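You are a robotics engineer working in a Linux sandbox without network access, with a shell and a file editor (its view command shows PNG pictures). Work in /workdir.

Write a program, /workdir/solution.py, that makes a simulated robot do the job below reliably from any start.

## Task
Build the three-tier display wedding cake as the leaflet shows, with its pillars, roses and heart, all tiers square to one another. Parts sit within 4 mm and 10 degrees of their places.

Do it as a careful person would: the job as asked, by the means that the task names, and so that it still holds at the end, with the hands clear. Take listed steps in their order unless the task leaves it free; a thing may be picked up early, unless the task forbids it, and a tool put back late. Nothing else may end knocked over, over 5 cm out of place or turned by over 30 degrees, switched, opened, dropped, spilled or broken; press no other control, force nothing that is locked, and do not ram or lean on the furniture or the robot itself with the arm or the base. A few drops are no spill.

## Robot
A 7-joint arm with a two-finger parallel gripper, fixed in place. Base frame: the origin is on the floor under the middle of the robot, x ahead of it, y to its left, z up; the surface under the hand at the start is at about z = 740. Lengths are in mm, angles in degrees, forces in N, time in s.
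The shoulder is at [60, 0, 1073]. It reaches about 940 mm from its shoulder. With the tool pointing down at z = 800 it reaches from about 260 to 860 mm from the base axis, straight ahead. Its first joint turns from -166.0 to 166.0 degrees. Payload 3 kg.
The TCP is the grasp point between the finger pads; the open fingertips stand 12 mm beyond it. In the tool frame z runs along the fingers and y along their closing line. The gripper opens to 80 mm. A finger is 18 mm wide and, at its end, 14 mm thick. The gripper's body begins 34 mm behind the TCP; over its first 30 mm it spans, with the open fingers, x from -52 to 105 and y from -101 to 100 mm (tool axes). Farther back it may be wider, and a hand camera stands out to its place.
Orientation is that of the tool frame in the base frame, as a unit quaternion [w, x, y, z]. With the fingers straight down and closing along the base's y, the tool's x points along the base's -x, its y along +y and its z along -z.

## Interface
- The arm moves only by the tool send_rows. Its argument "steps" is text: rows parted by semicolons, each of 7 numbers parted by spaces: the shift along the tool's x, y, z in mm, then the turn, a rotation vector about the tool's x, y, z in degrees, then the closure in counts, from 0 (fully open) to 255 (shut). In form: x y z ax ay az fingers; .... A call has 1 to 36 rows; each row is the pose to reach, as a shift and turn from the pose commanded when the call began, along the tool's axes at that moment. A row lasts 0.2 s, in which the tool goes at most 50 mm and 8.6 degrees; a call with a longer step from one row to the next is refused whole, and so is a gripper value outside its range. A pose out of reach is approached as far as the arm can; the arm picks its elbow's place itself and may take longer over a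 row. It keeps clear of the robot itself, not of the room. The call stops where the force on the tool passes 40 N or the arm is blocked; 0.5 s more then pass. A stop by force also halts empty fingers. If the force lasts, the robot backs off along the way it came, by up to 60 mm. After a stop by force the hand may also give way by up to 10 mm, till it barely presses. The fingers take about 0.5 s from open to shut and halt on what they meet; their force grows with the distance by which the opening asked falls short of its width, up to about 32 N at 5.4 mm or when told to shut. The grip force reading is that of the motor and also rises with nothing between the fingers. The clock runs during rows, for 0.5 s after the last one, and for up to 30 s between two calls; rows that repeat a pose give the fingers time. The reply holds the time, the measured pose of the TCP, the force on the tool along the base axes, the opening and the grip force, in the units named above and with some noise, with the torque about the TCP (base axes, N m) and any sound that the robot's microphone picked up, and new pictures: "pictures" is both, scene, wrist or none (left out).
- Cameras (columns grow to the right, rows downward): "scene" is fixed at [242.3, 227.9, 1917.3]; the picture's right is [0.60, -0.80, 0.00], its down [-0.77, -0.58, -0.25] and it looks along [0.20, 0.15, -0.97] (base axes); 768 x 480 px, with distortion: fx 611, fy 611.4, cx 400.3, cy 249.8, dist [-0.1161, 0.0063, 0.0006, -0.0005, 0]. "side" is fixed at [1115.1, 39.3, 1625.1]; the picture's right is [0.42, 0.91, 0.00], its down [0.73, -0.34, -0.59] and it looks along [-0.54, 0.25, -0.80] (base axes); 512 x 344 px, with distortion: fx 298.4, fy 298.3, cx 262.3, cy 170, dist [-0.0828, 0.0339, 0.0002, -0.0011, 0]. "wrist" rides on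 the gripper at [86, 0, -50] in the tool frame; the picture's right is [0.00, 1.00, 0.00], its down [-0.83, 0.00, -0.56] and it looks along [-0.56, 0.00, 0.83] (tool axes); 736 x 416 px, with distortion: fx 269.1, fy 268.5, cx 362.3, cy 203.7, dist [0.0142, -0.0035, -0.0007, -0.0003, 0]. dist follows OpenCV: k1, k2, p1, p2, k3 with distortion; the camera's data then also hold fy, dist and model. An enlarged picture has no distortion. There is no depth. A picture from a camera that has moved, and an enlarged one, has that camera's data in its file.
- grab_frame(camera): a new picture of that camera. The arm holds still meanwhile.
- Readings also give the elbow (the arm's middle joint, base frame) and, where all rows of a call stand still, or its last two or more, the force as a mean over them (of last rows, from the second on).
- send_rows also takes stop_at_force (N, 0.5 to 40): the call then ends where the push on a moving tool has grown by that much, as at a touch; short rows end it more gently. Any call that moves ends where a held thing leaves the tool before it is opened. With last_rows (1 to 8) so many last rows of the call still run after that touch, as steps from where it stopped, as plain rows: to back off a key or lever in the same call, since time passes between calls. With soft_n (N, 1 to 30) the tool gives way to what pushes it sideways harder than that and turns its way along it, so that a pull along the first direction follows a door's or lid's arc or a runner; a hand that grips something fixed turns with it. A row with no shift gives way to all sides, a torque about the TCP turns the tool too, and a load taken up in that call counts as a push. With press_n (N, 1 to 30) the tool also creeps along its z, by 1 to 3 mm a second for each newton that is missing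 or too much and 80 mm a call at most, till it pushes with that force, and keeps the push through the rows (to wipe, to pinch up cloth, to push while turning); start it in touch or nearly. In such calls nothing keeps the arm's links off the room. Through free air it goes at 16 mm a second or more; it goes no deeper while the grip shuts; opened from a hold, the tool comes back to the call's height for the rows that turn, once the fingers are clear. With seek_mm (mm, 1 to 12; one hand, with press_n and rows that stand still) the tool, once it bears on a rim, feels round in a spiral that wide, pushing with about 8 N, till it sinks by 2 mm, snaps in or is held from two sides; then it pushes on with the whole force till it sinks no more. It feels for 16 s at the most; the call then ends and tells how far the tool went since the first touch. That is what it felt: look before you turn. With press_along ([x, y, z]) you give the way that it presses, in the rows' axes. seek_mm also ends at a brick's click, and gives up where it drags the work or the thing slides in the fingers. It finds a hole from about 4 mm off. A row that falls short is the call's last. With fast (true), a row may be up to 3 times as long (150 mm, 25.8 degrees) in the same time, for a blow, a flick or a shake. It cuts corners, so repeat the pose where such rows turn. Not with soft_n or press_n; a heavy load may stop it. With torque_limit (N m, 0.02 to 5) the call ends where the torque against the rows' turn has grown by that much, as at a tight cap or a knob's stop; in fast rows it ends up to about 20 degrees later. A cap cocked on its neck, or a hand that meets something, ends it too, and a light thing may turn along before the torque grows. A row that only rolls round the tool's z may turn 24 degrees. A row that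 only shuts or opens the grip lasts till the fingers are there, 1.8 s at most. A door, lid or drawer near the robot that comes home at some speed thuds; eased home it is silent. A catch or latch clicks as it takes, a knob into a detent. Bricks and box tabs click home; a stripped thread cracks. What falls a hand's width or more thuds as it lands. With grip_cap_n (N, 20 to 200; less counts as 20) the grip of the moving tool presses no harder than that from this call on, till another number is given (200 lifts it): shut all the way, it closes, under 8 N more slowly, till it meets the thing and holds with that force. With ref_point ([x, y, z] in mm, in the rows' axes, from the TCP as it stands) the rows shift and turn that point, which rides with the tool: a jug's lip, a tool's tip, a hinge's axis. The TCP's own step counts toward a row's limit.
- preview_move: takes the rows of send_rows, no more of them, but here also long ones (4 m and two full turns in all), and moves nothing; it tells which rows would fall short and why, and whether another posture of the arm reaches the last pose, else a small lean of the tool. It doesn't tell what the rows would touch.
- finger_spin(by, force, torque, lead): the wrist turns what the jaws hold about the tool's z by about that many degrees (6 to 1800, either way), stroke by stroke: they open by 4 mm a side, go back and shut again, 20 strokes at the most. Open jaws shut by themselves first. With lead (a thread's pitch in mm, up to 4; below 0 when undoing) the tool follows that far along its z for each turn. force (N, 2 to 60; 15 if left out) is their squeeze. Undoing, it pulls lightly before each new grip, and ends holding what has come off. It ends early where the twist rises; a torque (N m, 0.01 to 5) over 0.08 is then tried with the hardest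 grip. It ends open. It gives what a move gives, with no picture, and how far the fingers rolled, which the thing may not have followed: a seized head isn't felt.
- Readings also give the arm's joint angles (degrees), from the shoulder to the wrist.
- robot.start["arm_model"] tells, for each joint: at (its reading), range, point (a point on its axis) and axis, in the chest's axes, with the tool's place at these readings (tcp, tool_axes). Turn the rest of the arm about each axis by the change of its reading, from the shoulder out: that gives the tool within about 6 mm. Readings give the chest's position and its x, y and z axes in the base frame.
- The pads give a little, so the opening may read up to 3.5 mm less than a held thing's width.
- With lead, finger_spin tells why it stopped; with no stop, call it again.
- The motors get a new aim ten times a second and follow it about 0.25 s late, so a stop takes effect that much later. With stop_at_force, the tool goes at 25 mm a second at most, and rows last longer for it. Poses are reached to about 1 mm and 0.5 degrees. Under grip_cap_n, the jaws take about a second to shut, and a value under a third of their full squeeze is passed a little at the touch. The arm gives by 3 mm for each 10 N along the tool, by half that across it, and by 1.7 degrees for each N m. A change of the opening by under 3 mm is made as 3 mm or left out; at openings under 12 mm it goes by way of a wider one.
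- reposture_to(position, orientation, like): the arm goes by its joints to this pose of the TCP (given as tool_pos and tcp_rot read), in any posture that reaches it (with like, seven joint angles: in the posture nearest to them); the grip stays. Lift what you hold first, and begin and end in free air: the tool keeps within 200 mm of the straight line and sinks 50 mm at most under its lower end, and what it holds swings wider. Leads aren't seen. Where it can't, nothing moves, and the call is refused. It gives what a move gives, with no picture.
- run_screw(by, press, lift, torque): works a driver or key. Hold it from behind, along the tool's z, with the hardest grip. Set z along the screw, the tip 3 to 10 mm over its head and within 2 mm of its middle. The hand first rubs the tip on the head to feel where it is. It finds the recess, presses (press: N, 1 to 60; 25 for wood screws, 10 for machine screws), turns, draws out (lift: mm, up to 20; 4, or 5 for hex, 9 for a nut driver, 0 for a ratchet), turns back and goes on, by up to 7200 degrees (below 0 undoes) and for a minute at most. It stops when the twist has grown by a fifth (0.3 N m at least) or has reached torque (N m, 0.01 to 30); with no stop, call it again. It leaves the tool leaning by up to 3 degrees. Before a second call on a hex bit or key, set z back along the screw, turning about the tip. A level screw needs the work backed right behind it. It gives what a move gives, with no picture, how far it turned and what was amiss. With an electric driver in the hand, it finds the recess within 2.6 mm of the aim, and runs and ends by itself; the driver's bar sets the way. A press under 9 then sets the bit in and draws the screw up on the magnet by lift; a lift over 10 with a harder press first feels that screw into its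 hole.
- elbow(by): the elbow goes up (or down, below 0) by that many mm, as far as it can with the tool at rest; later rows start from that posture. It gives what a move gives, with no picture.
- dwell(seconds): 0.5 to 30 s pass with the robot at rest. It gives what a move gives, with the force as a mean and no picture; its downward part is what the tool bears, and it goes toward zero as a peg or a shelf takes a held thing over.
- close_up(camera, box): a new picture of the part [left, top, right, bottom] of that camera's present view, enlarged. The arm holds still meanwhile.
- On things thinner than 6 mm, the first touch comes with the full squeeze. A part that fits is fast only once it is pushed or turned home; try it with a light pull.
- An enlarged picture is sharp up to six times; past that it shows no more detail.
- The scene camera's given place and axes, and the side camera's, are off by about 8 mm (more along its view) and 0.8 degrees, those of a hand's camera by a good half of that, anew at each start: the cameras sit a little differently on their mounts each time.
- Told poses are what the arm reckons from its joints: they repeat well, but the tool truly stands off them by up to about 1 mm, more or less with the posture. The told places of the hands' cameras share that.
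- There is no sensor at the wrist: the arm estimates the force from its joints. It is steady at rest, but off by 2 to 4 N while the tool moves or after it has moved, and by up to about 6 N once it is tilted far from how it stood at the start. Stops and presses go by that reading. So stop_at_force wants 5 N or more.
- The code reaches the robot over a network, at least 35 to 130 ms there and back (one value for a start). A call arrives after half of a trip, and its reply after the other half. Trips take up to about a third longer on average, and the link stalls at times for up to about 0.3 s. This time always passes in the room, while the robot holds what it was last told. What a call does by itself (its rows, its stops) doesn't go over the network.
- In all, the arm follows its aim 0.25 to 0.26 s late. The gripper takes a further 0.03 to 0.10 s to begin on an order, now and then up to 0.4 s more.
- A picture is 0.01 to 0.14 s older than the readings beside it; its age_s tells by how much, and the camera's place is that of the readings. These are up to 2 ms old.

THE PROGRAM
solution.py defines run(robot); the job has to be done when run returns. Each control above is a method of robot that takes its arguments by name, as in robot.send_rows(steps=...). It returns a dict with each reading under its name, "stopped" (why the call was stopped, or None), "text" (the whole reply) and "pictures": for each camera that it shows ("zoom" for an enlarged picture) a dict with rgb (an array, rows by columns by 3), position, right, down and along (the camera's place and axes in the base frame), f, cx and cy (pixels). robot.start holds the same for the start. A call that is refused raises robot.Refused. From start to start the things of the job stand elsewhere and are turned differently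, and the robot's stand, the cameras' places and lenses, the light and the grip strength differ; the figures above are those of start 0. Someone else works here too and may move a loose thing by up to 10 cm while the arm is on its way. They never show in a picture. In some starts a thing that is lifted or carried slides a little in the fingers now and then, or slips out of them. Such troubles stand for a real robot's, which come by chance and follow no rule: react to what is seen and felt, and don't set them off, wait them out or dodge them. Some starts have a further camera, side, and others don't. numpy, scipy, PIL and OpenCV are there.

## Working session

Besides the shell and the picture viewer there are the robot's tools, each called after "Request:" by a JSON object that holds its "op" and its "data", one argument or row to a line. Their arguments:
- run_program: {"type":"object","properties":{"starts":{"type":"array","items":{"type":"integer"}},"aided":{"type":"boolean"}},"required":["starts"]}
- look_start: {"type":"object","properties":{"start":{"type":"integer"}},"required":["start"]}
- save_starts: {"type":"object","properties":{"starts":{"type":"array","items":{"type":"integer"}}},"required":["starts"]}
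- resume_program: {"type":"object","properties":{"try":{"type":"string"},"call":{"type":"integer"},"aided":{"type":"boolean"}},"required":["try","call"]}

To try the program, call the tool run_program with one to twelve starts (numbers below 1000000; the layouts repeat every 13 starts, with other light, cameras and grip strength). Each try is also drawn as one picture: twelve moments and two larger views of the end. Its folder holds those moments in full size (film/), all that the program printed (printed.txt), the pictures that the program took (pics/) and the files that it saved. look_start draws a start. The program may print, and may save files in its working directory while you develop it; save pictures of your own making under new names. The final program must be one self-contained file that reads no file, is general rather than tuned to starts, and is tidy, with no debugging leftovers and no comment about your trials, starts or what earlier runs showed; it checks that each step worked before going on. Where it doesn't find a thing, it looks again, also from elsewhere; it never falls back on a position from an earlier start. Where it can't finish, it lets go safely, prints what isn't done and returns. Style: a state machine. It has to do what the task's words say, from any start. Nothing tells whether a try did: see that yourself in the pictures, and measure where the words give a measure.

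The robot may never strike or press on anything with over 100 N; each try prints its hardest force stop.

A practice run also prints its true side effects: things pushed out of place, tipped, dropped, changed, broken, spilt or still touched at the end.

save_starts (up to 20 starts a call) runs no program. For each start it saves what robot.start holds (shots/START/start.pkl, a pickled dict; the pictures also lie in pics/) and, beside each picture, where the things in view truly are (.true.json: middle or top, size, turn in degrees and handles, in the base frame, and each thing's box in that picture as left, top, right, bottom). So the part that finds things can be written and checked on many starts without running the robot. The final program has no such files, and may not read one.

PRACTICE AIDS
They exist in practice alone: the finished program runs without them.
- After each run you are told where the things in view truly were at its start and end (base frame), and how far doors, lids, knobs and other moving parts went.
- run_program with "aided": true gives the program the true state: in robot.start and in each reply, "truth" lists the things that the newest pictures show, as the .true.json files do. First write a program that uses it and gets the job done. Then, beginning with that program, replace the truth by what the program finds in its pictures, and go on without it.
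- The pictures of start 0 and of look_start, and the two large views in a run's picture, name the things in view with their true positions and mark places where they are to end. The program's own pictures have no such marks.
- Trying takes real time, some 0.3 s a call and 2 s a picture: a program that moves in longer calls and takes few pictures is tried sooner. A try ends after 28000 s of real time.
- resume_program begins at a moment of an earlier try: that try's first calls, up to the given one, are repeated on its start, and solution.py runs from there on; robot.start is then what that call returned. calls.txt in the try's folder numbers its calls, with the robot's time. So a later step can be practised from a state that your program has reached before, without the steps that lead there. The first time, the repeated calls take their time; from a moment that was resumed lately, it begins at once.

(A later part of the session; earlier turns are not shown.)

View /workdir/runs/002_start0/pics/001_zoom.png

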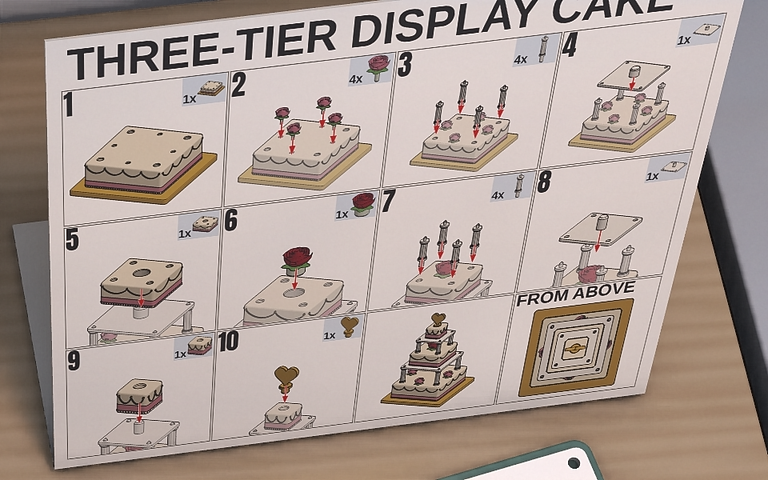

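View /workdir/runs/002_start0/pics/002_zoom.png

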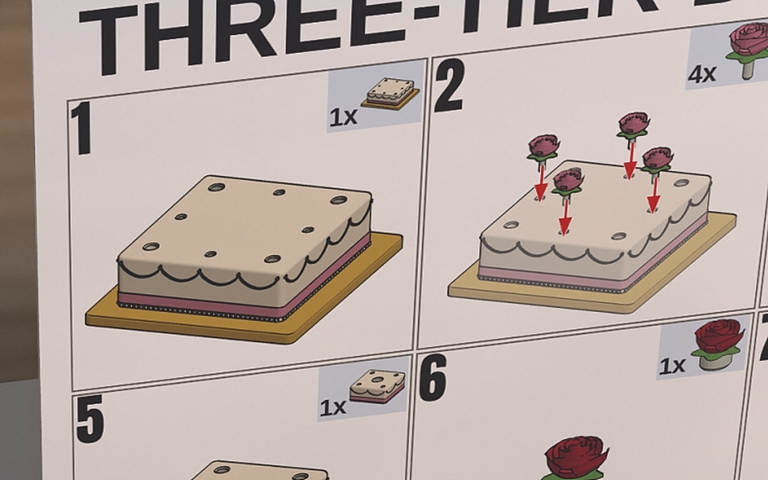

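View /workdir/runs/002_start0/pics/003_zoom.png

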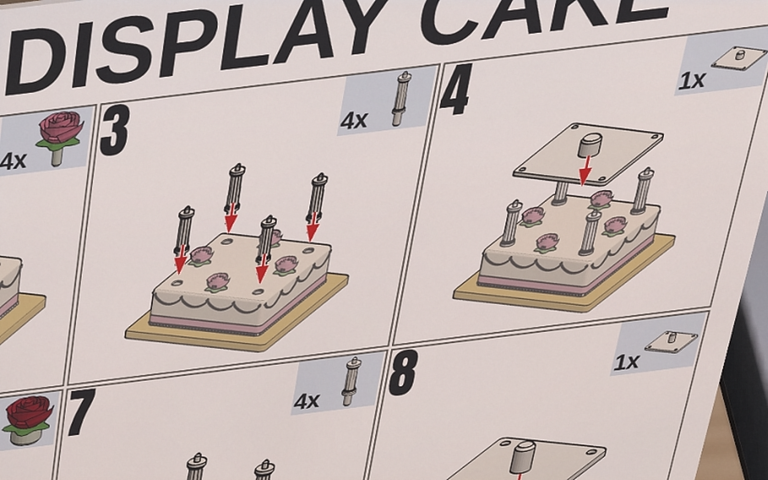

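View /workdir/runs/002_start0/pics/004_zoom.png

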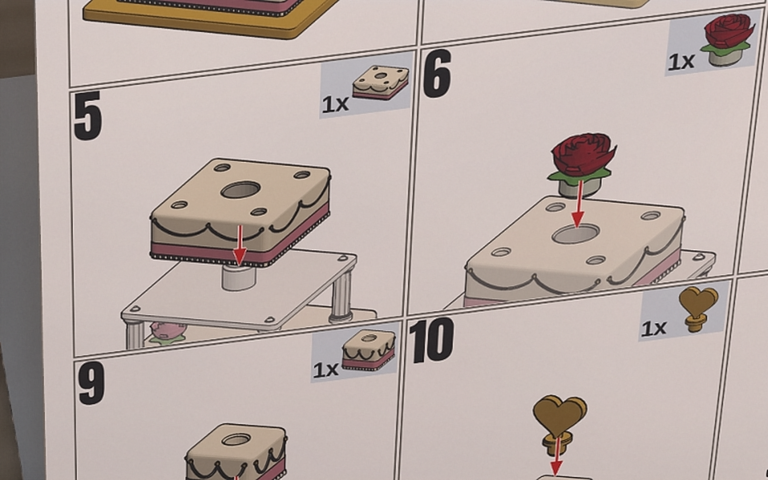

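View /workdir/runs/002_start0/pics/005_zoom.png

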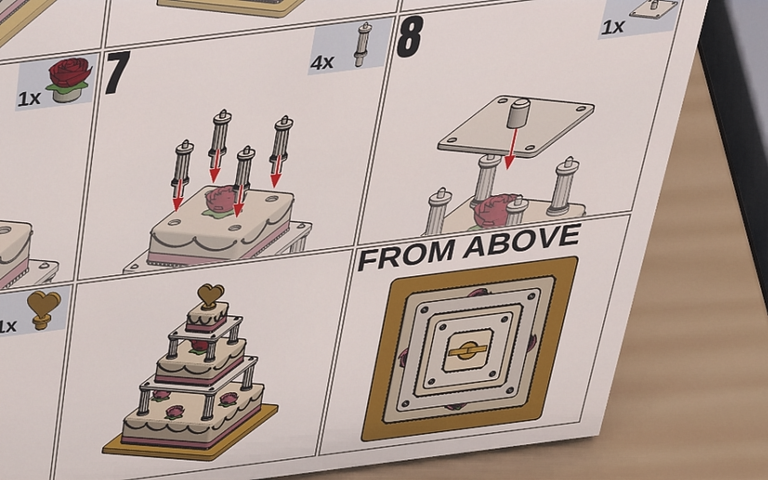

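View /workdir/runs/002_start0/pics/007_zoom.png

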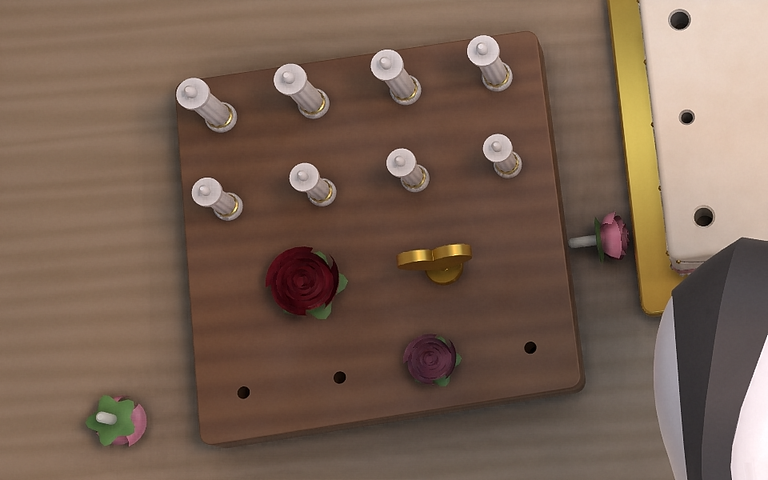

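View /workdir/runs/002_start0/pics/008_zoom.png

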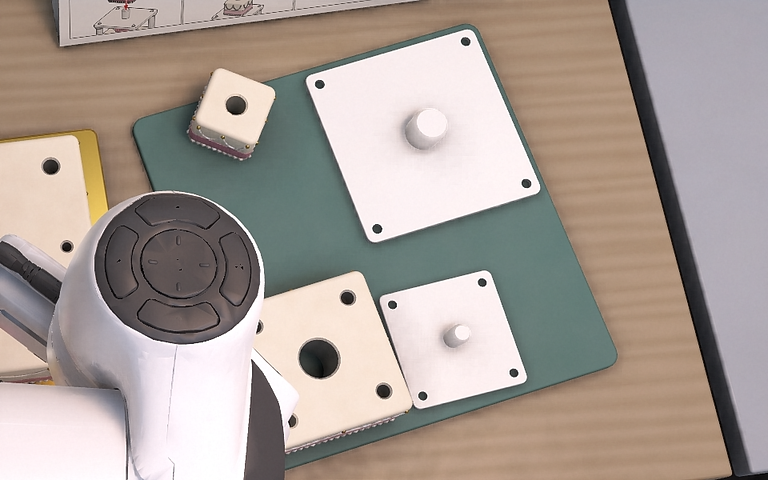

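```bash
cd /workdir; cat > summ.py <<'E'
import json,glob,pickle
from PIL import Image
import numpy as np
for s in range(13):
    st=pickle.load(open(f'shots/{s}/start.pkl','rb'))
    print('== start',s,st['tool_pos'],st['tcp_rot'],st['chest position'],list(st['pictures']),st['joint angles'])
    for c,p in st['pictures'].items(): print('   ',c,p['rgb'].shape,p['position'],p['along'],p['f'])
    seen={}
    for f in glob.glob(f'shots/{s}/pics/*.true.json'):
        for t in json.load(open(f))['things']:
            seen[(t['name'],tuple(t['centre']))]=t
    for k,t in sorted(seen.items()):
        print('  ',t['name'],t['centre'],t['size'],t['yaw'],t['tilt'],t['foot_top_z'])
E
python3 summ.py
```

```text
== start 0 [417.7, 246.8, 1060.8] [0.0, 0.002, 1.0, 0.001] [0.1, 0.2, 1073.1] ['scene', 'wrist', 'side'] [32.7, -18.8, 1.9, 140.4, 0.7, 58.3, 34.3]
    scene (480, 768, 3) [ 242.3  227.9 1917.3] [ 0.2004  0.1503 -0.9681] 611.0
    wrist (416, 736, 3) [ 331.5  248.3 1110.7] [ 0.5634 -0.001  -0.8262] 269.1
    side (344, 512, 3) [1115.1   39.3 1625.1] [-0.5399  0.2483 -0.8043] 298.4
   bottom tier [491.0, 400.0, 777.0] [240.0, 240.0, 74.0] -45.0 0 [740.0, 814.0]
   large separator plate [829.0, 172.0, 763.0] [160.0, 160.0, 31.0] -35.0 0 [748.0, 779.0]
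   large sugar rose [200.0, 586.0, 779.0] [46.0, 46.0, 46.0] -43.0 0 [756.0, 802.0]
   long pillar [251.0, 714.0, 795.0] [21.0, 21.0, 96.0] -43.0 0 [747.0, 843.0]
   long pillar [297.0, 670.0, 795.0] [21.0, 21.0, 96.0] -43.0 0 [747.0, 843.0]
   long pillar [344.0, 626.0, 795.0] [21.0, 21.0, 96.0] -43.0 0 [747.0, 843.0]
   long pillar [390.0, 582.0, 795.0] [21.0, 21.0, 96.0] -43.0 0 [747.0, 843.0]
   middle tier [595.0, 135.0, 773.0] [120.0, 120.0, 50.0] -35.0 0 [748.0, 798.0]
   short pillar [207.0, 668.0, 790.0] [19.0, 19.0, 77.0] -43.0 0 [752.0, 829.0]
   short pillar [253.0, 624.0, 790.0] [19.0, 19.0, 77.0] -43.0 0 [752.0, 829.0]
   short pillar [300.0, 580.0, 790.0] [19.0, 19.0, 77.0] -43.0 0 [752.0, 829.0]
   short pillar [346.0, 536.0, 790.0] [19.0, 19.0, 77.0] -43.0 0 [752.0, 829.0]
   small sugar rose [51.0, 635.0, 761.0] [33.0, 33.0, 42.0] 63.0 180 [740.0, 782.0]
   small sugar rose [212.0, 487.0, 773.0] [33.0, 33.0, 42.0] -43.0 0 [752.0, 794.0]
   small sugar rose [345.0, 456.0, 756.0] [33.0, 33.0, 42.0] -134.0 90 [736.0, 776.0]
   small sugar rose [348.0, 347.0, 754.0] [33.0, 33.0, 42.0] 46.0 76 [727.0, 782.0]
== start 1 [372.6, 42.0, 1080.8] [-0.001, 0.0, 1.0, -0.001] [-0.1, -0.0, 1073.1] ['scene', 'wrist', 'side'] [21.2, -44.7, -12.1, 156.0, -9.2, 68.3, 16.0]
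    scene (480, 768, 3) [ 414.9  -22.6 1907.5] [ 0.0314  0.2757 -0.9607] 535.5
    wrist (416, 736, 3) [ 286.3   43.5 1130.7] [ 5.616e-01 -3.000e-04 -8.274e-01] 269.1
    side (344, 512, 3) [1036.8 -662.9 1696.6] [-0.3401  0.7026 -0.6251] 431.4
   bottom tier [491.0, 314.0, 777.0] [240.0, 240.0, 74.0] -46.0 0 [740.0, 814.0]
   large separator plate [804.0, 83.0, 763.0] [160.0, 160.0, 31.0] -42.0 0 [748.0, 779.0]
   large sugar rose [214.0, 525.0, 779.0] [46.0, 46.0, 46.0] -45.0 0 [756.0, 802.0]
   long pillar [269.0, 652.0, 795.0] [21.0, 21.0, 96.0] -45.0 0 [747.0, 843.0]
   long pillar [314.0, 607.0, 795.0] [21.0, 21.0, 96.0] -45.0 0 [747.0, 843.0]
   long pillar [359.0, 561.0, 795.0] [21.0, 21.0, 96.0] -45.0 0 [747.0, 843.0]
   long pillar [404.0, 516.0, 795.0] [21.0, 21.0, 96.0] -45.0 0 [747.0, 843.0]
   middle tier [590.0, 97.0, 773.0] [120.0, 120.0, 50.0] -36.0 0 [748.0, 798.0]
   short pillar [223.0, 607.0, 790.0] [19.0, 19.0, 77.0] -45.0 0 [752.0, 829.0]
   short pillar [269.0, 561.0, 790.0] [19.0, 19.0, 77.0] -45.0 0 [752.0, 829.0]
   short pillar [314.0, 516.0, 790.0] [19.0, 19.0, 77.0] -45.0 0 [752.0, 829.0]
   short pillar [359.0, 471.0, 790.0] [19.0, 19.0, 77.0] -45.0 0 [752.0, 829.0]
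   small sugar rose [73.0, 636.0, 757.0] [33.0, 33.0, 42.0] 66.0 90 [733.0, 780.0]
   small sugar rose [100.0, 498.0, 773.0] [33.0, 33.0, 42.0] 69.0 5 [750.0, 795.0]
   small sugar rose [123.0, 396.0, 761.0] [33.0, 33.0, 42.0] -42.0 180 [740.0, 782.0]
   small sugar rose [272.0, 333.0, 773.0] [33.0, 33.0, 42.0] -100.0 4 [750.0, 795.0]
== start 2 [391.4, 123.3, 1102.5] [0.0, 0.0, 1.0, 0.0] [0.0, -0.1, 1073.2] ['scene', 'wrist', 'side'] [18.8, -36.5, 1.4, 148.4, 0.9, 68.1, 19.6]
    scene (480, 768, 3) [ 241.5  293.1 1926.8] [ 0.2375  0.0531 -0.9699] 456.8
    wrist (416, 736, 3) [ 306.3  123.1 1152.3] [ 0.562  -0.     -0.8271] 269.1
    side (344, 512, 3) [1005.8 -297.5 1532.2] [-0.3669  0.6078 -0.7042] 314.4
   bottom tier [559.0, 413.0, 777.0] [240.0, 240.0, 74.0] -36.0 0 [740.0, 814.0]
   large separator plate [868.0, 180.0, 763.0] [160.0, 160.0, 31.0] -109.0 0 [748.0, 779.0]
   large sugar rose [285.0, 596.0, 779.0] [46.0, 46.0, 46.0] -45.0 0 [756.0, 802.0]
   long pillar [339.0, 723.0, 795.0] [21.0, 21.0, 96.0] -45.0 0 [747.0, 843.0]
   long pillar [385.0, 677.0, 795.0] [21.0, 21.0, 96.0] -45.0 0 [747.0, 843.0]
   long pillar [430.0, 632.0, 795.0] [21.0, 21.0, 96.0] -45.0 0 [747.0, 843.0]
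   long pillar [475.0, 587.0, 795.0] [21.0, 21.0, 96.0] -45.0 0 [747.0, 843.0]
   middle tier [624.0, 150.0, 773.0] [120.0, 120.0, 50.0] -42.0 0 [748.0, 798.0]
   short pillar [294.0, 677.0, 790.0] [19.0, 19.0, 77.0] -45.0 0 [752.0, 829.0]
   short pillar [339.0, 632.0, 790.0] [19.0, 19.0, 77.0] -45.0 0 [752.0, 829.0]
   short pillar [385.0, 587.0, 790.0] [19.0, 19.0, 77.0] -45.0 0 [752.0, 829.0]
   short pillar [430.0, 542.0, 790.0] [19.0, 19.0, 77.0] -45.0 0 [752.0, 829.0]
   small sugar rose [101.0, 662.0, 757.0] [33.0, 33.0, 42.0] 47.0 90 [733.0, 780.0]
   small sugar rose [249.0, 542.0, 773.0] [33.0, 33.0, 42.0] -45.0 0 [752.0, 794.0]
   small sugar rose [294.0, 496.0, 773.0] [33.0, 33.0, 42.0] -45.0 0 [752.0, 794.0]
   small sugar rose [339.0, 451.0, 773.0] [33.0, 33.0, 42.0] -45.0 0 [752.0, 794.0]
== start 3 [394.4, 397.2, 1010.5] [0.0, 0.0, 1.0, 0.0] [-0.1, -0.1, 1072.9] ['scene', 'wrist', 'side'] [49.4, -0.7, 0.5, 128.9, 0.0, 51.8, 49.9]
    scene (480, 768, 3) [ -95.3  318.4 2180.7] [ 0.273   0.0729 -0.9592] 550.1
    wrist (416, 736, 3) [ 307.8  396.5 1060.6] [ 5.623e-01 -3.000e-04 -8.269e-01] 269.1
    side (344, 512, 3) [ 570.3 -673.4 1677.3] [-0.1097  0.7699 -0.6286] 431.4
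   bottom tier [355.0, 475.0, 777.0] [240.0, 240.0, 74.0] -49.0 0 [740.0, 814.0]
   large separator plate [676.0, 250.0, 763.0] [160.0, 160.0, 31.0] 47.0 0 [748.0, 779.0]
   large sugar rose [60.0, 642.0, 779.0] [46.0, 46.0, 46.0] -40.0 0 [756.0, 802.0]
   long pillar [103.0, 773.0, 795.0] [21.0, 21.0, 96.0] -40.0 0 [747.0, 843.0]
   long pillar [152.0, 732.0, 795.0] [21.0, 21.0, 96.0] -40.0 0 [747.0, 843.0]
   long pillar [201.0, 690.0, 795.0] [21.0, 21.0, 96.0] -40.0 0 [747.0, 843.0]
   long pillar [250.0, 649.0, 795.0] [21.0, 21.0, 96.0] -40.0 0 [747.0, 843.0]
   middle tier [424.0, 208.0, 773.0] [120.0, 120.0, 50.0] 48.0 0 [748.0, 798.0]
   short pillar [62.0, 724.0, 790.0] [19.0, 19.0, 77.0] -40.0 0 [752.0, 829.0]
   short pillar [111.0, 683.0, 790.0] [19.0, 19.0, 77.0] -40.0 0 [752.0, 829.0]
   short pillar [160.0, 642.0, 790.0] [19.0, 19.0, 77.0] -40.0 0 [752.0, 829.0]
   short pillar [209.0, 600.0, 790.0] [19.0, 19.0, 77.0] -40.0 0 [752.0, 829.0]
   small sugar rose [-21.0, 626.0, 773.0] [33.0, 33.0, 42.0] -40.0 0 [752.0, 794.0]
   small sugar rose [28.0, 585.0, 773.0] [33.0, 33.0, 42.0] -40.0 0 [752.0, 794.0]
   small sugar rose [77.0, 544.0, 773.0] [33.0, 33.0, 42.0] -40.0 0 [752.0, 794.0]
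   small sugar rose [126.0, 502.0, 773.0] [33.0, 33.0, 42.0] -40.0 0 [752.0, 794.0]
== start 4 [70.2, 369.0, 1043.6] [0.0, 0.0, 1.0, 0.0] [-0.0, -0.0, 1073.0] ['scene', 'wrist', 'side'] [72.1, -31.2, 15.8, 152.5, 9.6, 58.1, 80.6]
    scene (480, 768, 3) [ 183.4  429.1 1920.6] [ 0.2723  0.0135 -0.9621] 441.9
    wrist (416, 736, 3) [ -17.7  368.4 1091.6] [ 5.623e-01 -1.000e-04 -8.268e-01] 269.1
    side (344, 512, 3) [ 891.1 -377.6 1488.8] [-0.2895  0.7249 -0.6251] 364.1
   bottom tier [563.0, 482.0, 777.0] [240.0, 240.0, 74.0] -45.0 0 [740.0, 814.0]
   large separator plate [896.0, 197.0, 763.0] [160.0, 160.0, 31.0] -60.0 0 [748.0, 779.0]
   large sugar rose [285.0, 667.0, 779.0] [46.0, 46.0, 46.0] -45.0 0 [756.0, 802.0]
   long pillar [339.0, 793.0, 795.0] [21.0, 21.0, 96.0] -45.0 0 [747.0, 843.0]
   long pillar [385.0, 748.0, 795.0] [21.0, 21.0, 96.0] -45.0 0 [747.0, 843.0]
   long pillar [430.0, 703.0, 795.0] [21.0, 21.0, 96.0] -45.0 0 [747.0, 843.0]
   long pillar [475.0, 658.0, 795.0] [21.0, 21.0, 96.0] -45.0 0 [747.0, 843.0]
   middle tier [631.0, 215.0, 773.0] [120.0, 120.0, 50.0] -2.0 0 [748.0, 798.0]
   short pillar [294.0, 748.0, 790.0] [19.0, 19.0, 77.0] -45.0 0 [752.0, 829.0]
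   short pillar [339.0, 703.0, 790.0] [19.0, 19.0, 77.0] -45.0 0 [752.0, 829.0]
   short pillar [385.0, 658.0, 790.0] [19.0, 19.0, 77.0] -45.0 0 [752.0, 829.0]
   short pillar [430.0, 612.0, 790.0] [19.0, 19.0, 77.0] -45.0 0 [752.0, 829.0]
   small sugar rose [143.0, 589.0, 761.0] [33.0, 33.0, 42.0] -89.0 180 [740.0, 782.0]
   small sugar rose [249.0, 612.0, 773.0] [33.0, 33.0, 42.0] -45.0 0 [752.0, 794.0]
   small sugar rose [294.0, 567.0, 773.0] [33.0, 33.0, 42.0] -45.0 0 [752.0, 794.0]
   small sugar rose [382.0, 435.0, 761.0] [33.0, 33.0, 42.0] 150.0 180 [740.0, 782.0]
== start 5 [387.2, 291.8, 1075.7] [0.0, 0.0, 1.0, -0.001] [-0.0, 0.1, 1073.0] ['scene', 'wrist', 'side'] [41.3, -18.9, 0.4, 138.2, 0.1, 60.8, 41.6]
    scene (480, 768, 3) [ 123.7  132.  1912.5] [ 0.2198  0.1752 -0.9597] 610.0
    wrist (416, 736, 3) [ 302.   291.4 1125.9] [ 0.5622 -0.0013 -0.8271] 269.1
    side (344, 512, 3) [ 864.6 -420.9 1468.8] [-0.3403  0.6782 -0.6513] 362.1
   bottom tier [415.0, 330.0, 777.0] [240.0, 240.0, 74.0] -45.0 0 [740.0, 814.0]
   large separator plate [721.0, 86.0, 763.0] [160.0, 160.0, 31.0] -43.0 0 [748.0, 779.0]
   large sugar rose [133.0, 514.0, 779.0] [46.0, 46.0, 46.0] -48.0 0 [756.0, 802.0]
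   long pillar [193.0, 638.0, 795.0] [21.0, 21.0, 96.0] -48.0 0 [747.0, 843.0]
   long pillar [236.0, 591.0, 795.0] [21.0, 21.0, 96.0] -48.0 0 [747.0, 843.0]
   long pillar [279.0, 544.0, 795.0] [21.0, 21.0, 96.0] -48.0 0 [747.0, 843.0]
   long pillar [322.0, 496.0, 795.0] [21.0, 21.0, 96.0] -48.0 0 [747.0, 843.0]
   middle tier [501.0, 45.0, 773.0] [120.0, 120.0, 50.0] -23.0 0 [748.0, 798.0]
   short pillar [146.0, 595.0, 790.0] [19.0, 19.0, 77.0] -48.0 0 [752.0, 829.0]
   short pillar [189.0, 548.0, 790.0] [19.0, 19.0, 77.0] -48.0 0 [752.0, 829.0]
   short pillar [232.0, 500.0, 790.0] [19.0, 19.0, 77.0] -48.0 0 [752.0, 829.0]
   short pillar [275.0, 453.0, 790.0] [19.0, 19.0, 77.0] -48.0 0 [752.0, 829.0]
   small sugar rose [40.0, 622.0, 761.0] [33.0, 33.0, 42.0] -118.0 180 [740.0, 782.0]
   small sugar rose [51.0, 509.0, 773.0] [33.0, 33.0, 42.0] -48.0 0 [752.0, 794.0]
   small sugar rose [138.0, 414.0, 773.0] [33.0, 33.0, 42.0] -48.0 0 [752.0, 794.0]
   small sugar rose [181.0, 367.0, 773.0] [33.0, 33.0, 42.0] -48.0 0 [752.0, 794.0]
== start 6 [59.3, 437.1, 1106.1] [-0.001, 0.0, 1.0, 0.0] [0.0, 0.0, 1073.1] ['scene', 'wrist', 'side'] [65.4, -22.4, 22.2, 135.0, 9.2, 66.1, 82.4]
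    scene (480, 768, 3) [ 326.6   65.1 1856.6] [ 0.015   0.3132 -0.9496] 498.9
    wrist (416, 736, 3) [ -25.8  436.5 1156.3] [ 0.5617  0.     -0.8273] 269.1
    side (344, 512, 3) [ 425.8 -574.9 1845.9] [ 0.0102  0.6905 -0.7232] 431.4
   bottom tier [359.0, 471.0, 777.0] [240.0, 240.0, 74.0] -48.0 0 [740.0, 814.0]
   large separator plate [673.0, 221.0, 763.0] [160.0, 160.0, 31.0] -150.0 0 [748.0, 779.0]
   large sugar rose [73.0, 667.0, 779.0] [46.0, 46.0, 46.0] -45.0 0 [756.0, 802.0]
   long pillar [127.0, 793.0, 795.0] [21.0, 21.0, 96.0] -45.0 0 [747.0, 843.0]
   long pillar [173.0, 748.0, 795.0] [21.0, 21.0, 96.0] -45.0 0 [747.0, 843.0]
   long pillar [218.0, 703.0, 795.0] [21.0, 21.0, 96.0] -45.0 0 [747.0, 843.0]
   long pillar [263.0, 658.0, 795.0] [21.0, 21.0, 96.0] -45.0 0 [747.0, 843.0]
   middle tier [431.0, 210.0, 773.0] [120.0, 120.0, 50.0] -51.0 0 [748.0, 798.0]
   short pillar [82.0, 748.0, 790.0] [19.0, 19.0, 77.0] -45.0 0 [752.0, 829.0]
   short pillar [127.0, 703.0, 790.0] [19.0, 19.0, 77.0] -45.0 0 [752.0, 829.0]
   short pillar [173.0, 658.0, 790.0] [19.0, 19.0, 77.0] -45.0 0 [752.0, 829.0]
   short pillar [218.0, 612.0, 790.0] [19.0, 19.0, 77.0] -45.0 0 [752.0, 829.0]
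   small sugar rose [-8.0, 658.0, 773.0] [33.0, 33.0, 42.0] -45.0 0 [752.0, 794.0]
   small sugar rose [37.0, 612.0, 773.0] [33.0, 33.0, 42.0] -45.0 0 [752.0, 794.0]
   small sugar rose [204.0, 522.0, 756.0] [33.0, 33.0, 42.0] -137.0 90 [736.0, 776.0]
   small sugar rose [270.0, 592.0, 753.0] [33.0, 33.0, 42.0] -151.0 69 [727.0, 780.0]
== start 7 [396.7, 105.3, 1100.7] [0.0, -0.001, 1.0, -0.001] [-0.0, -0.0, 1073.0] ['scene', 'wrist', 'side'] [16.1, -36.6, 1.1, 148.7, 0.6, 67.8, 16.7]
    scene (480, 768, 3) [ 436.5   34.1 1904.4] [ 0.0031  0.3153 -0.949 ] 526.1
    wrist (416, 736, 3) [ 311.8  105.4 1150.4] [ 5.637e-01  3.000e-04 -8.260e-01] 269.1
    side (344, 512, 3) [1270.9 -328.  2304.6] [-0.4461  0.3739 -0.8131] 431.4
   bottom tier [456.0, 435.0, 777.0] [240.0, 240.0, 74.0] -45.0 0 [740.0, 814.0]
   large separator plate [803.0, 202.0, 763.0] [160.0, 160.0, 31.0] -44.0 0 [748.0, 779.0]
   large sugar rose [186.0, 642.0, 779.0] [46.0, 46.0, 46.0] -46.0 0 [756.0, 802.0]
   long pillar [242.0, 768.0, 795.0] [21.0, 21.0, 96.0] -46.0 0 [747.0, 843.0]
   long pillar [287.0, 722.0, 795.0] [21.0, 21.0, 96.0] -46.0 0 [747.0, 843.0]
   long pillar [332.0, 676.0, 795.0] [21.0, 21.0, 96.0] -46.0 0 [747.0, 843.0]
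   long pillar [376.0, 631.0, 795.0] [21.0, 21.0, 96.0] -46.0 0 [747.0, 843.0]
   middle tier [540.0, 217.0, 773.0] [120.0, 120.0, 50.0] -72.0 0 [748.0, 798.0]
   short pillar [196.0, 723.0, 790.0] [19.0, 19.0, 77.0] -46.0 0 [752.0, 829.0]
   short pillar [241.0, 677.0, 790.0] [19.0, 19.0, 77.0] -46.0 0 [752.0, 829.0]
   short pillar [286.0, 632.0, 790.0] [19.0, 19.0, 77.0] -46.0 0 [752.0, 829.0]
   short pillar [331.0, 586.0, 790.0] [19.0, 19.0, 77.0] -46.0 0 [752.0, 829.0]
   small sugar rose [81.0, 785.0, 757.0] [33.0, 33.0, 42.0] 51.0 90 [737.0, 776.0]
   small sugar rose [105.0, 634.0, 773.0] [33.0, 33.0, 42.0] -46.0 0 [752.0, 794.0]
   small sugar rose [150.0, 588.0, 773.0] [33.0, 33.0, 42.0] -46.0 0 [752.0, 794.0]
   small sugar rose [274.0, 456.0, 756.0] [33.0, 33.0, 42.0] -134.0 90 [733.0, 779.0]
== start 8 [436.2, 308.8, 1114.0] [0.0, 0.0, 1.0, 0.0] [-0.1, -0.0, 1073.1] ['scene', 'wrist', 'side'] [38.2, -12.2, 1.1, 125.8, 0.2, 66.4, 39.2]
    scene (480, 768, 3) [ 189.2  123.3 1936.7] [ 0.1518  0.153  -0.9765] 611.0
    wrist (416, 736, 3) [ 349.2  307.7 1163.7] [ 5.618e-01  5.000e-04 -8.272e-01] 269.1
    side (344, 512, 3) [ 848.8 -435.3 1472. ] [-0.3574  0.6895 -0.63  ] 364.0
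   bottom tier [403.0, 331.0, 777.0] [240.0, 240.0, 74.0] -41.0 0 [740.0, 814.0]
   large separator plate [752.0, 72.0, 763.0] [160.0, 160.0, 31.0] -50.0 0 [748.0, 779.0]
   large sugar rose [144.0, 525.0, 779.0] [46.0, 46.0, 46.0] -45.0 0 [756.0, 802.0]
   long pillar [198.0, 652.0, 795.0] [21.0, 21.0, 96.0] -45.0 0 [747.0, 843.0]
   long pillar [243.0, 607.0, 795.0] [21.0, 21.0, 96.0] -45.0 0 [747.0, 843.0]
   long pillar [289.0, 561.0, 795.0] [21.0, 21.0, 96.0] -45.0 0 [747.0, 843.0]
   long pillar [334.0, 516.0, 795.0] [21.0, 21.0, 96.0] -45.0 0 [747.0, 843.0]
   middle tier [516.0, 96.0, 773.0] [120.0, 120.0, 50.0] -50.0 0 [748.0, 798.0]
   short pillar [153.0, 607.0, 790.0] [19.0, 19.0, 77.0] -45.0 0 [752.0, 829.0]
   short pillar [198.0, 561.0, 790.0] [19.0, 19.0, 77.0] -45.0 0 [752.0, 829.0]
   short pillar [243.0, 516.0, 790.0] [19.0, 19.0, 77.0] -45.0 0 [752.0, 829.0]
   short pillar [288.0, 471.0, 790.0] [19.0, 19.0, 77.0] -45.0 0 [752.0, 829.0]
   small sugar rose [1.0, 631.0, 757.0] [33.0, 33.0, 42.0] -126.0 90 [736.0, 777.0]
   small sugar rose [107.0, 471.0, 773.0] [33.0, 33.0, 42.0] -45.0 0 [752.0, 794.0]
   small sugar rose [139.0, 310.0, 761.0] [33.0, 33.0, 42.0] -28.0 180 [740.0, 782.0]
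   small sugar rose [153.0, 426.0, 773.0] [33.0, 33.0, 42.0] -45.0 0 [752.0, 794.0]
== start 9 [393.3, 284.7, 1105.8] [0.001, -0.001, 1.0, 0.001] [0.1, 0.0, 1073.1] ['scene', 'wrist', 'side'] [38.1, -20.6, 2.2, 135.2, 0.9, 65.2, 39.7]
    scene (480, 768, 3) [  19.1   55.3 2262.6] [ 0.2118  0.1901 -0.9586] 611.0
    wrist (416, 736, 3) [ 305.9  284.3 1155.5] [ 0.5641  0.0035 -0.8257] 269.1
    side (344, 512, 3) [ 442.5 -302.4 1765.3] [-0.0446  0.514  -0.8566] 365.5
   bottom tier [385.0, 364.0, 777.0] [240.0, 240.0, 74.0] -45.0 0 [740.0, 814.0]
   large separator plate [717.0, 136.0, 763.0] [160.0, 160.0, 31.0] -178.0 0 [748.0, 779.0]
   large sugar rose [109.0, 566.0, 779.0] [46.0, 46.0, 46.0] -48.0 0 [756.0, 802.0]
   long pillar [170.0, 690.0, 795.0] [21.0, 21.0, 96.0] -48.0 0 [747.0, 843.0]
   long pillar [213.0, 642.0, 795.0] [21.0, 21.0, 96.0] -48.0 0 [747.0, 843.0]
   long pillar [256.0, 595.0, 795.0] [21.0, 21.0, 96.0] -48.0 0 [747.0, 843.0]
   long pillar [299.0, 547.0, 795.0] [21.0, 21.0, 96.0] -48.0 0 [747.0, 843.0]
   middle tier [429.0, 89.0, 773.0] [120.0, 120.0, 50.0] -139.0 0 [748.0, 798.0]
   short pillar [123.0, 646.0, 790.0] [19.0, 19.0, 77.0] -48.0 0 [752.0, 829.0]
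   short pillar [166.0, 599.0, 790.0] [19.0, 19.0, 77.0] -48.0 0 [752.0, 829.0]
   short pillar [209.0, 552.0, 790.0] [19.0, 19.0, 77.0] -48.0 0 [752.0, 829.0]
   short pillar [252.0, 504.0, 790.0] [19.0, 19.0, 77.0] -48.0 0 [752.0, 829.0]
   small sugar rose [-26.0, 634.0, 761.0] [33.0, 33.0, 42.0] -106.0 180 [740.0, 782.0]
   small sugar rose [71.0, 513.0, 773.0] [33.0, 33.0, 42.0] -48.0 0 [752.0, 794.0]
   small sugar rose [157.0, 418.0, 773.0] [33.0, 33.0, 42.0] -48.0 0 [752.0, 794.0]
   small sugar rose [251.0, 432.0, 756.0] [33.0, 33.0, 42.0] -135.0 90 [733.0, 779.0]
== start 10 [478.1, 36.9, 1052.2] [0.0, -0.001, 1.0, 0.0] [0.0, -0.0, 1072.8] ['scene', 'wrist', 'side'] [4.5, -20.9, 0.5, 143.7, 0.2, 57.2, 4.8]
    scene (480, 768, 3) [ 114.6  374.  1865.8] [ 0.3075  0.0532 -0.9501] 446.9
    wrist (416, 736, 3) [ 391.5   36.  1102.1] [ 0.5636  0.0011 -0.8261] 269.1
    side (344, 512, 3) [ 637.6 -200.6 1715.4] [-0.1119  0.5594 -0.8213] 343.7
   bottom tier [521.0, 442.0, 777.0] [240.0, 240.0, 74.0] -47.0 0 [740.0, 814.0]
   large separator plate [835.0, 190.0, 763.0] [160.0, 160.0, 31.0] -45.0 0 [748.0, 779.0]
   large sugar rose [239.0, 628.0, 779.0] [46.0, 46.0, 46.0] -36.0 0 [756.0, 802.0]
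   long pillar [274.0, 761.0, 795.0] [21.0, 21.0, 96.0] -36.0 0 [747.0, 843.0]
   long pillar [326.0, 723.0, 795.0] [21.0, 21.0, 96.0] -36.0 0 [747.0, 843.0]
   long pillar [377.0, 685.0, 795.0] [21.0, 21.0, 96.0] -36.0 0 [747.0, 843.0]
   long pillar [429.0, 647.0, 795.0] [21.0, 21.0, 96.0] -36.0 0 [747.0, 843.0]
   middle tier [597.0, 223.0, 773.0] [120.0, 120.0, 50.0] 39.0 0 [748.0, 798.0]
   short pillar [236.0, 710.0, 790.0] [19.0, 19.0, 77.0] -36.0 0 [752.0, 829.0]
   short pillar [288.0, 672.0, 790.0] [19.0, 19.0, 77.0] -36.0 0 [752.0, 829.0]
   short pillar [339.0, 634.0, 790.0] [19.0, 19.0, 77.0] -36.0 0 [752.0, 829.0]
   short pillar [391.0, 596.0, 790.0] [19.0, 19.0, 77.0] -36.0 0 [752.0, 829.0]
   small sugar rose [85.0, 659.0, 761.0] [33.0, 33.0, 42.0] 99.0 180 [740.0, 782.0]
   small sugar rose [212.0, 569.0, 773.0] [33.0, 33.0, 42.0] -36.0 0 [752.0, 794.0]
   small sugar rose [263.0, 531.0, 773.0] [33.0, 33.0, 42.0] -36.0 0 [752.0, 794.0]
   small sugar rose [315.0, 493.0, 773.0] [33.0, 33.0, 42.0] -36.0 0 [752.0, 794.0]
== start 11 [423.2, 237.2, 1050.3] [0.0, 0.0, 1.0, 0.0] [-0.1, 0.0, 1073.2] ['scene', 'wrist', 'side'] [31.4, -18.2, 1.6, 141.5, 0.6, 56.7, 32.7]
    scene (480, 768, 3) [ 260.1  161.9 1961.5] [ 0.1782  0.1534 -0.972 ] 595.1
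    wrist (416, 736, 3) [ 338.   237.9 1099.9] [ 0.5635  0.0014 -0.8261] 269.1
    side (344, 512, 3) [1068.3  118.8 1740.2] [-0.5043  0.1559 -0.8493] 299.2
   bottom tier [483.0, 416.0, 777.0] [240.0, 240.0, 74.0] -46.0 0 [740.0, 814.0]
   large separator plate [813.0, 149.0, 763.0] [160.0, 160.0, 31.0] -46.0 0 [748.0, 779.0]
   large sugar rose [220.0, 607.0, 779.0] [46.0, 46.0, 46.0] -49.0 0 [756.0, 802.0]
   long pillar [282.0, 729.0, 795.0] [21.0, 21.0, 96.0] -49.0 0 [747.0, 843.0]
   long pillar [325.0, 681.0, 795.0] [21.0, 21.0, 96.0] -49.0 0 [747.0, 843.0]
   long pillar [367.0, 633.0, 795.0] [21.0, 21.0, 96.0] -49.0 0 [747.0, 843.0]
   long pillar [409.0, 585.0, 795.0] [21.0, 21.0, 96.0] -49.0 0 [747.0, 843.0]
   middle tier [572.0, 122.0, 773.0] [120.0, 120.0, 50.0] 14.0 0 [748.0, 798.0]
   short pillar [234.0, 687.0, 790.0] [19.0, 19.0, 77.0] -49.0 0 [752.0, 829.0]
   short pillar [277.0, 639.0, 790.0] [19.0, 19.0, 77.0] -49.0 0 [752.0, 829.0]
   short pillar [319.0, 591.0, 790.0] [19.0, 19.0, 77.0] -49.0 0 [752.0, 829.0]
   short pillar [361.0, 543.0, 790.0] [19.0, 19.0, 77.0] -49.0 0 [752.0, 829.0]
   small sugar rose [112.0, 629.0, 772.0] [33.0, 33.0, 42.0] -44.0 6 [750.0, 795.0]
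   small sugar rose [131.0, 447.0, 762.0] [33.0, 33.0, 42.0] -159.0 140 [733.0, 791.0]
   small sugar rose [146.0, 777.0, 756.0] [33.0, 33.0, 42.0] 41.0 90 [736.0, 776.0]
   small sugar rose [180.0, 555.0, 773.0] [33.0, 33.0, 42.0] -49.0 0 [752.0, 794.0]
== start 12 [134.1, 537.7, 1014.0] [0.0, 0.001, 1.0, 0.001] [0.0, -0.2, 1073.0] ['scene', 'wrist', 'side'] [82.0, 2.7, 0.2, 124.1, 0.0, 53.1, 82.3]
    scene (480, 768, 3) [ 411.1  483.6 1935.4] [ 0.0338 -0.0998 -0.9944] 502.7
    wrist (416, 736, 3) [  46.4  538.2 1063.9] [ 5.640e-01  5.000e-04 -8.258e-01] 269.1
    side (344, 512, 3) [ 738.1 -620.6 1821.8] [-0.1717  0.6805 -0.7123] 431.4
   bottom tier [519.0, 408.0, 777.0] [240.0, 240.0, 74.0] 45.0 0 [740.0, 814.0]
   large separator plate [805.0, 151.0, 763.0] [160.0, 160.0, 31.0] -45.0 0 [748.0, 779.0]
   large sugar rose [221.0, 602.0, 779.0] [46.0, 46.0, 46.0] -47.0 0 [756.0, 802.0]
   long pillar [281.0, 726.0, 795.0] [21.0, 21.0, 96.0] -47.0 0 [747.0, 843.0]
   long pillar [324.0, 679.0, 795.0] [21.0, 21.0, 96.0] -47.0 0 [747.0, 843.0]
   long pillar [367.0, 632.0, 795.0] [21.0, 21.0, 96.0] -47.0 0 [747.0, 843.0]
   long pillar [411.0, 585.0, 795.0] [21.0, 21.0, 96.0] -47.0 0 [747.0, 843.0]
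   middle tier [568.0, 154.0, 773.0] [120.0, 120.0, 50.0] -45.0 0 [748.0, 798.0]
   short pillar [234.0, 683.0, 790.0] [19.0, 19.0, 77.0] -47.0 0 [752.0, 829.0]
   short pillar [277.0, 636.0, 790.0] [19.0, 19.0, 77.0] -47.0 0 [752.0, 829.0]
   short pillar [320.0, 589.0, 790.0] [19.0, 19.0, 77.0] -47.0 0 [752.0, 829.0]
   short pillar [364.0, 542.0, 790.0] [19.0, 19.0, 77.0] -47.0 0 [752.0, 829.0]
   small sugar rose [52.0, 689.0, 757.0] [33.0, 33.0, 42.0] 43.0 90 [733.0, 780.0]
   small sugar rose [183.0, 549.0, 773.0] [33.0, 33.0, 42.0] -47.0 0 [752.0, 794.0]
   small sugar rose [262.0, 410.0, 773.0] [33.0, 33.0, 42.0] 54.0 4 [750.0, 795.0]
   small sugar rose [359.0, 448.0, 761.0] [33.0, 33.0, 42.0] 48.0 120 [733.0, 789.0]
```

```bash
cd /workdir; mkdir -p v; python3 -c "
from PIL import Image
for g,ss in enumerate([(1,2,3,4),(5,6,7,8),(9,10,11,12)]):
    ims=[Image.open(f'shots/{s}/pics/000_scene.png') for s in ss]
    print([i.size for i in ims])
    W=max(i.size[0] for i in ims);H=max(i.size[1] for i in ims)
    o=Image.new('RGB',(2*W,2*H))
    for k,i in enumerate(ims): o.paste(i,((k%2)*W,(k//2)*H))
    o.save(f'v/g{g}.png')
"
```

```text
[(768, 480), (768, 480), (768, 480), (768, 480)]
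[(768, 480), (768, 480), (768, 480), (768, 480)]
[(768, 480), (768, 480), (768, 480), (768, 480)]
```

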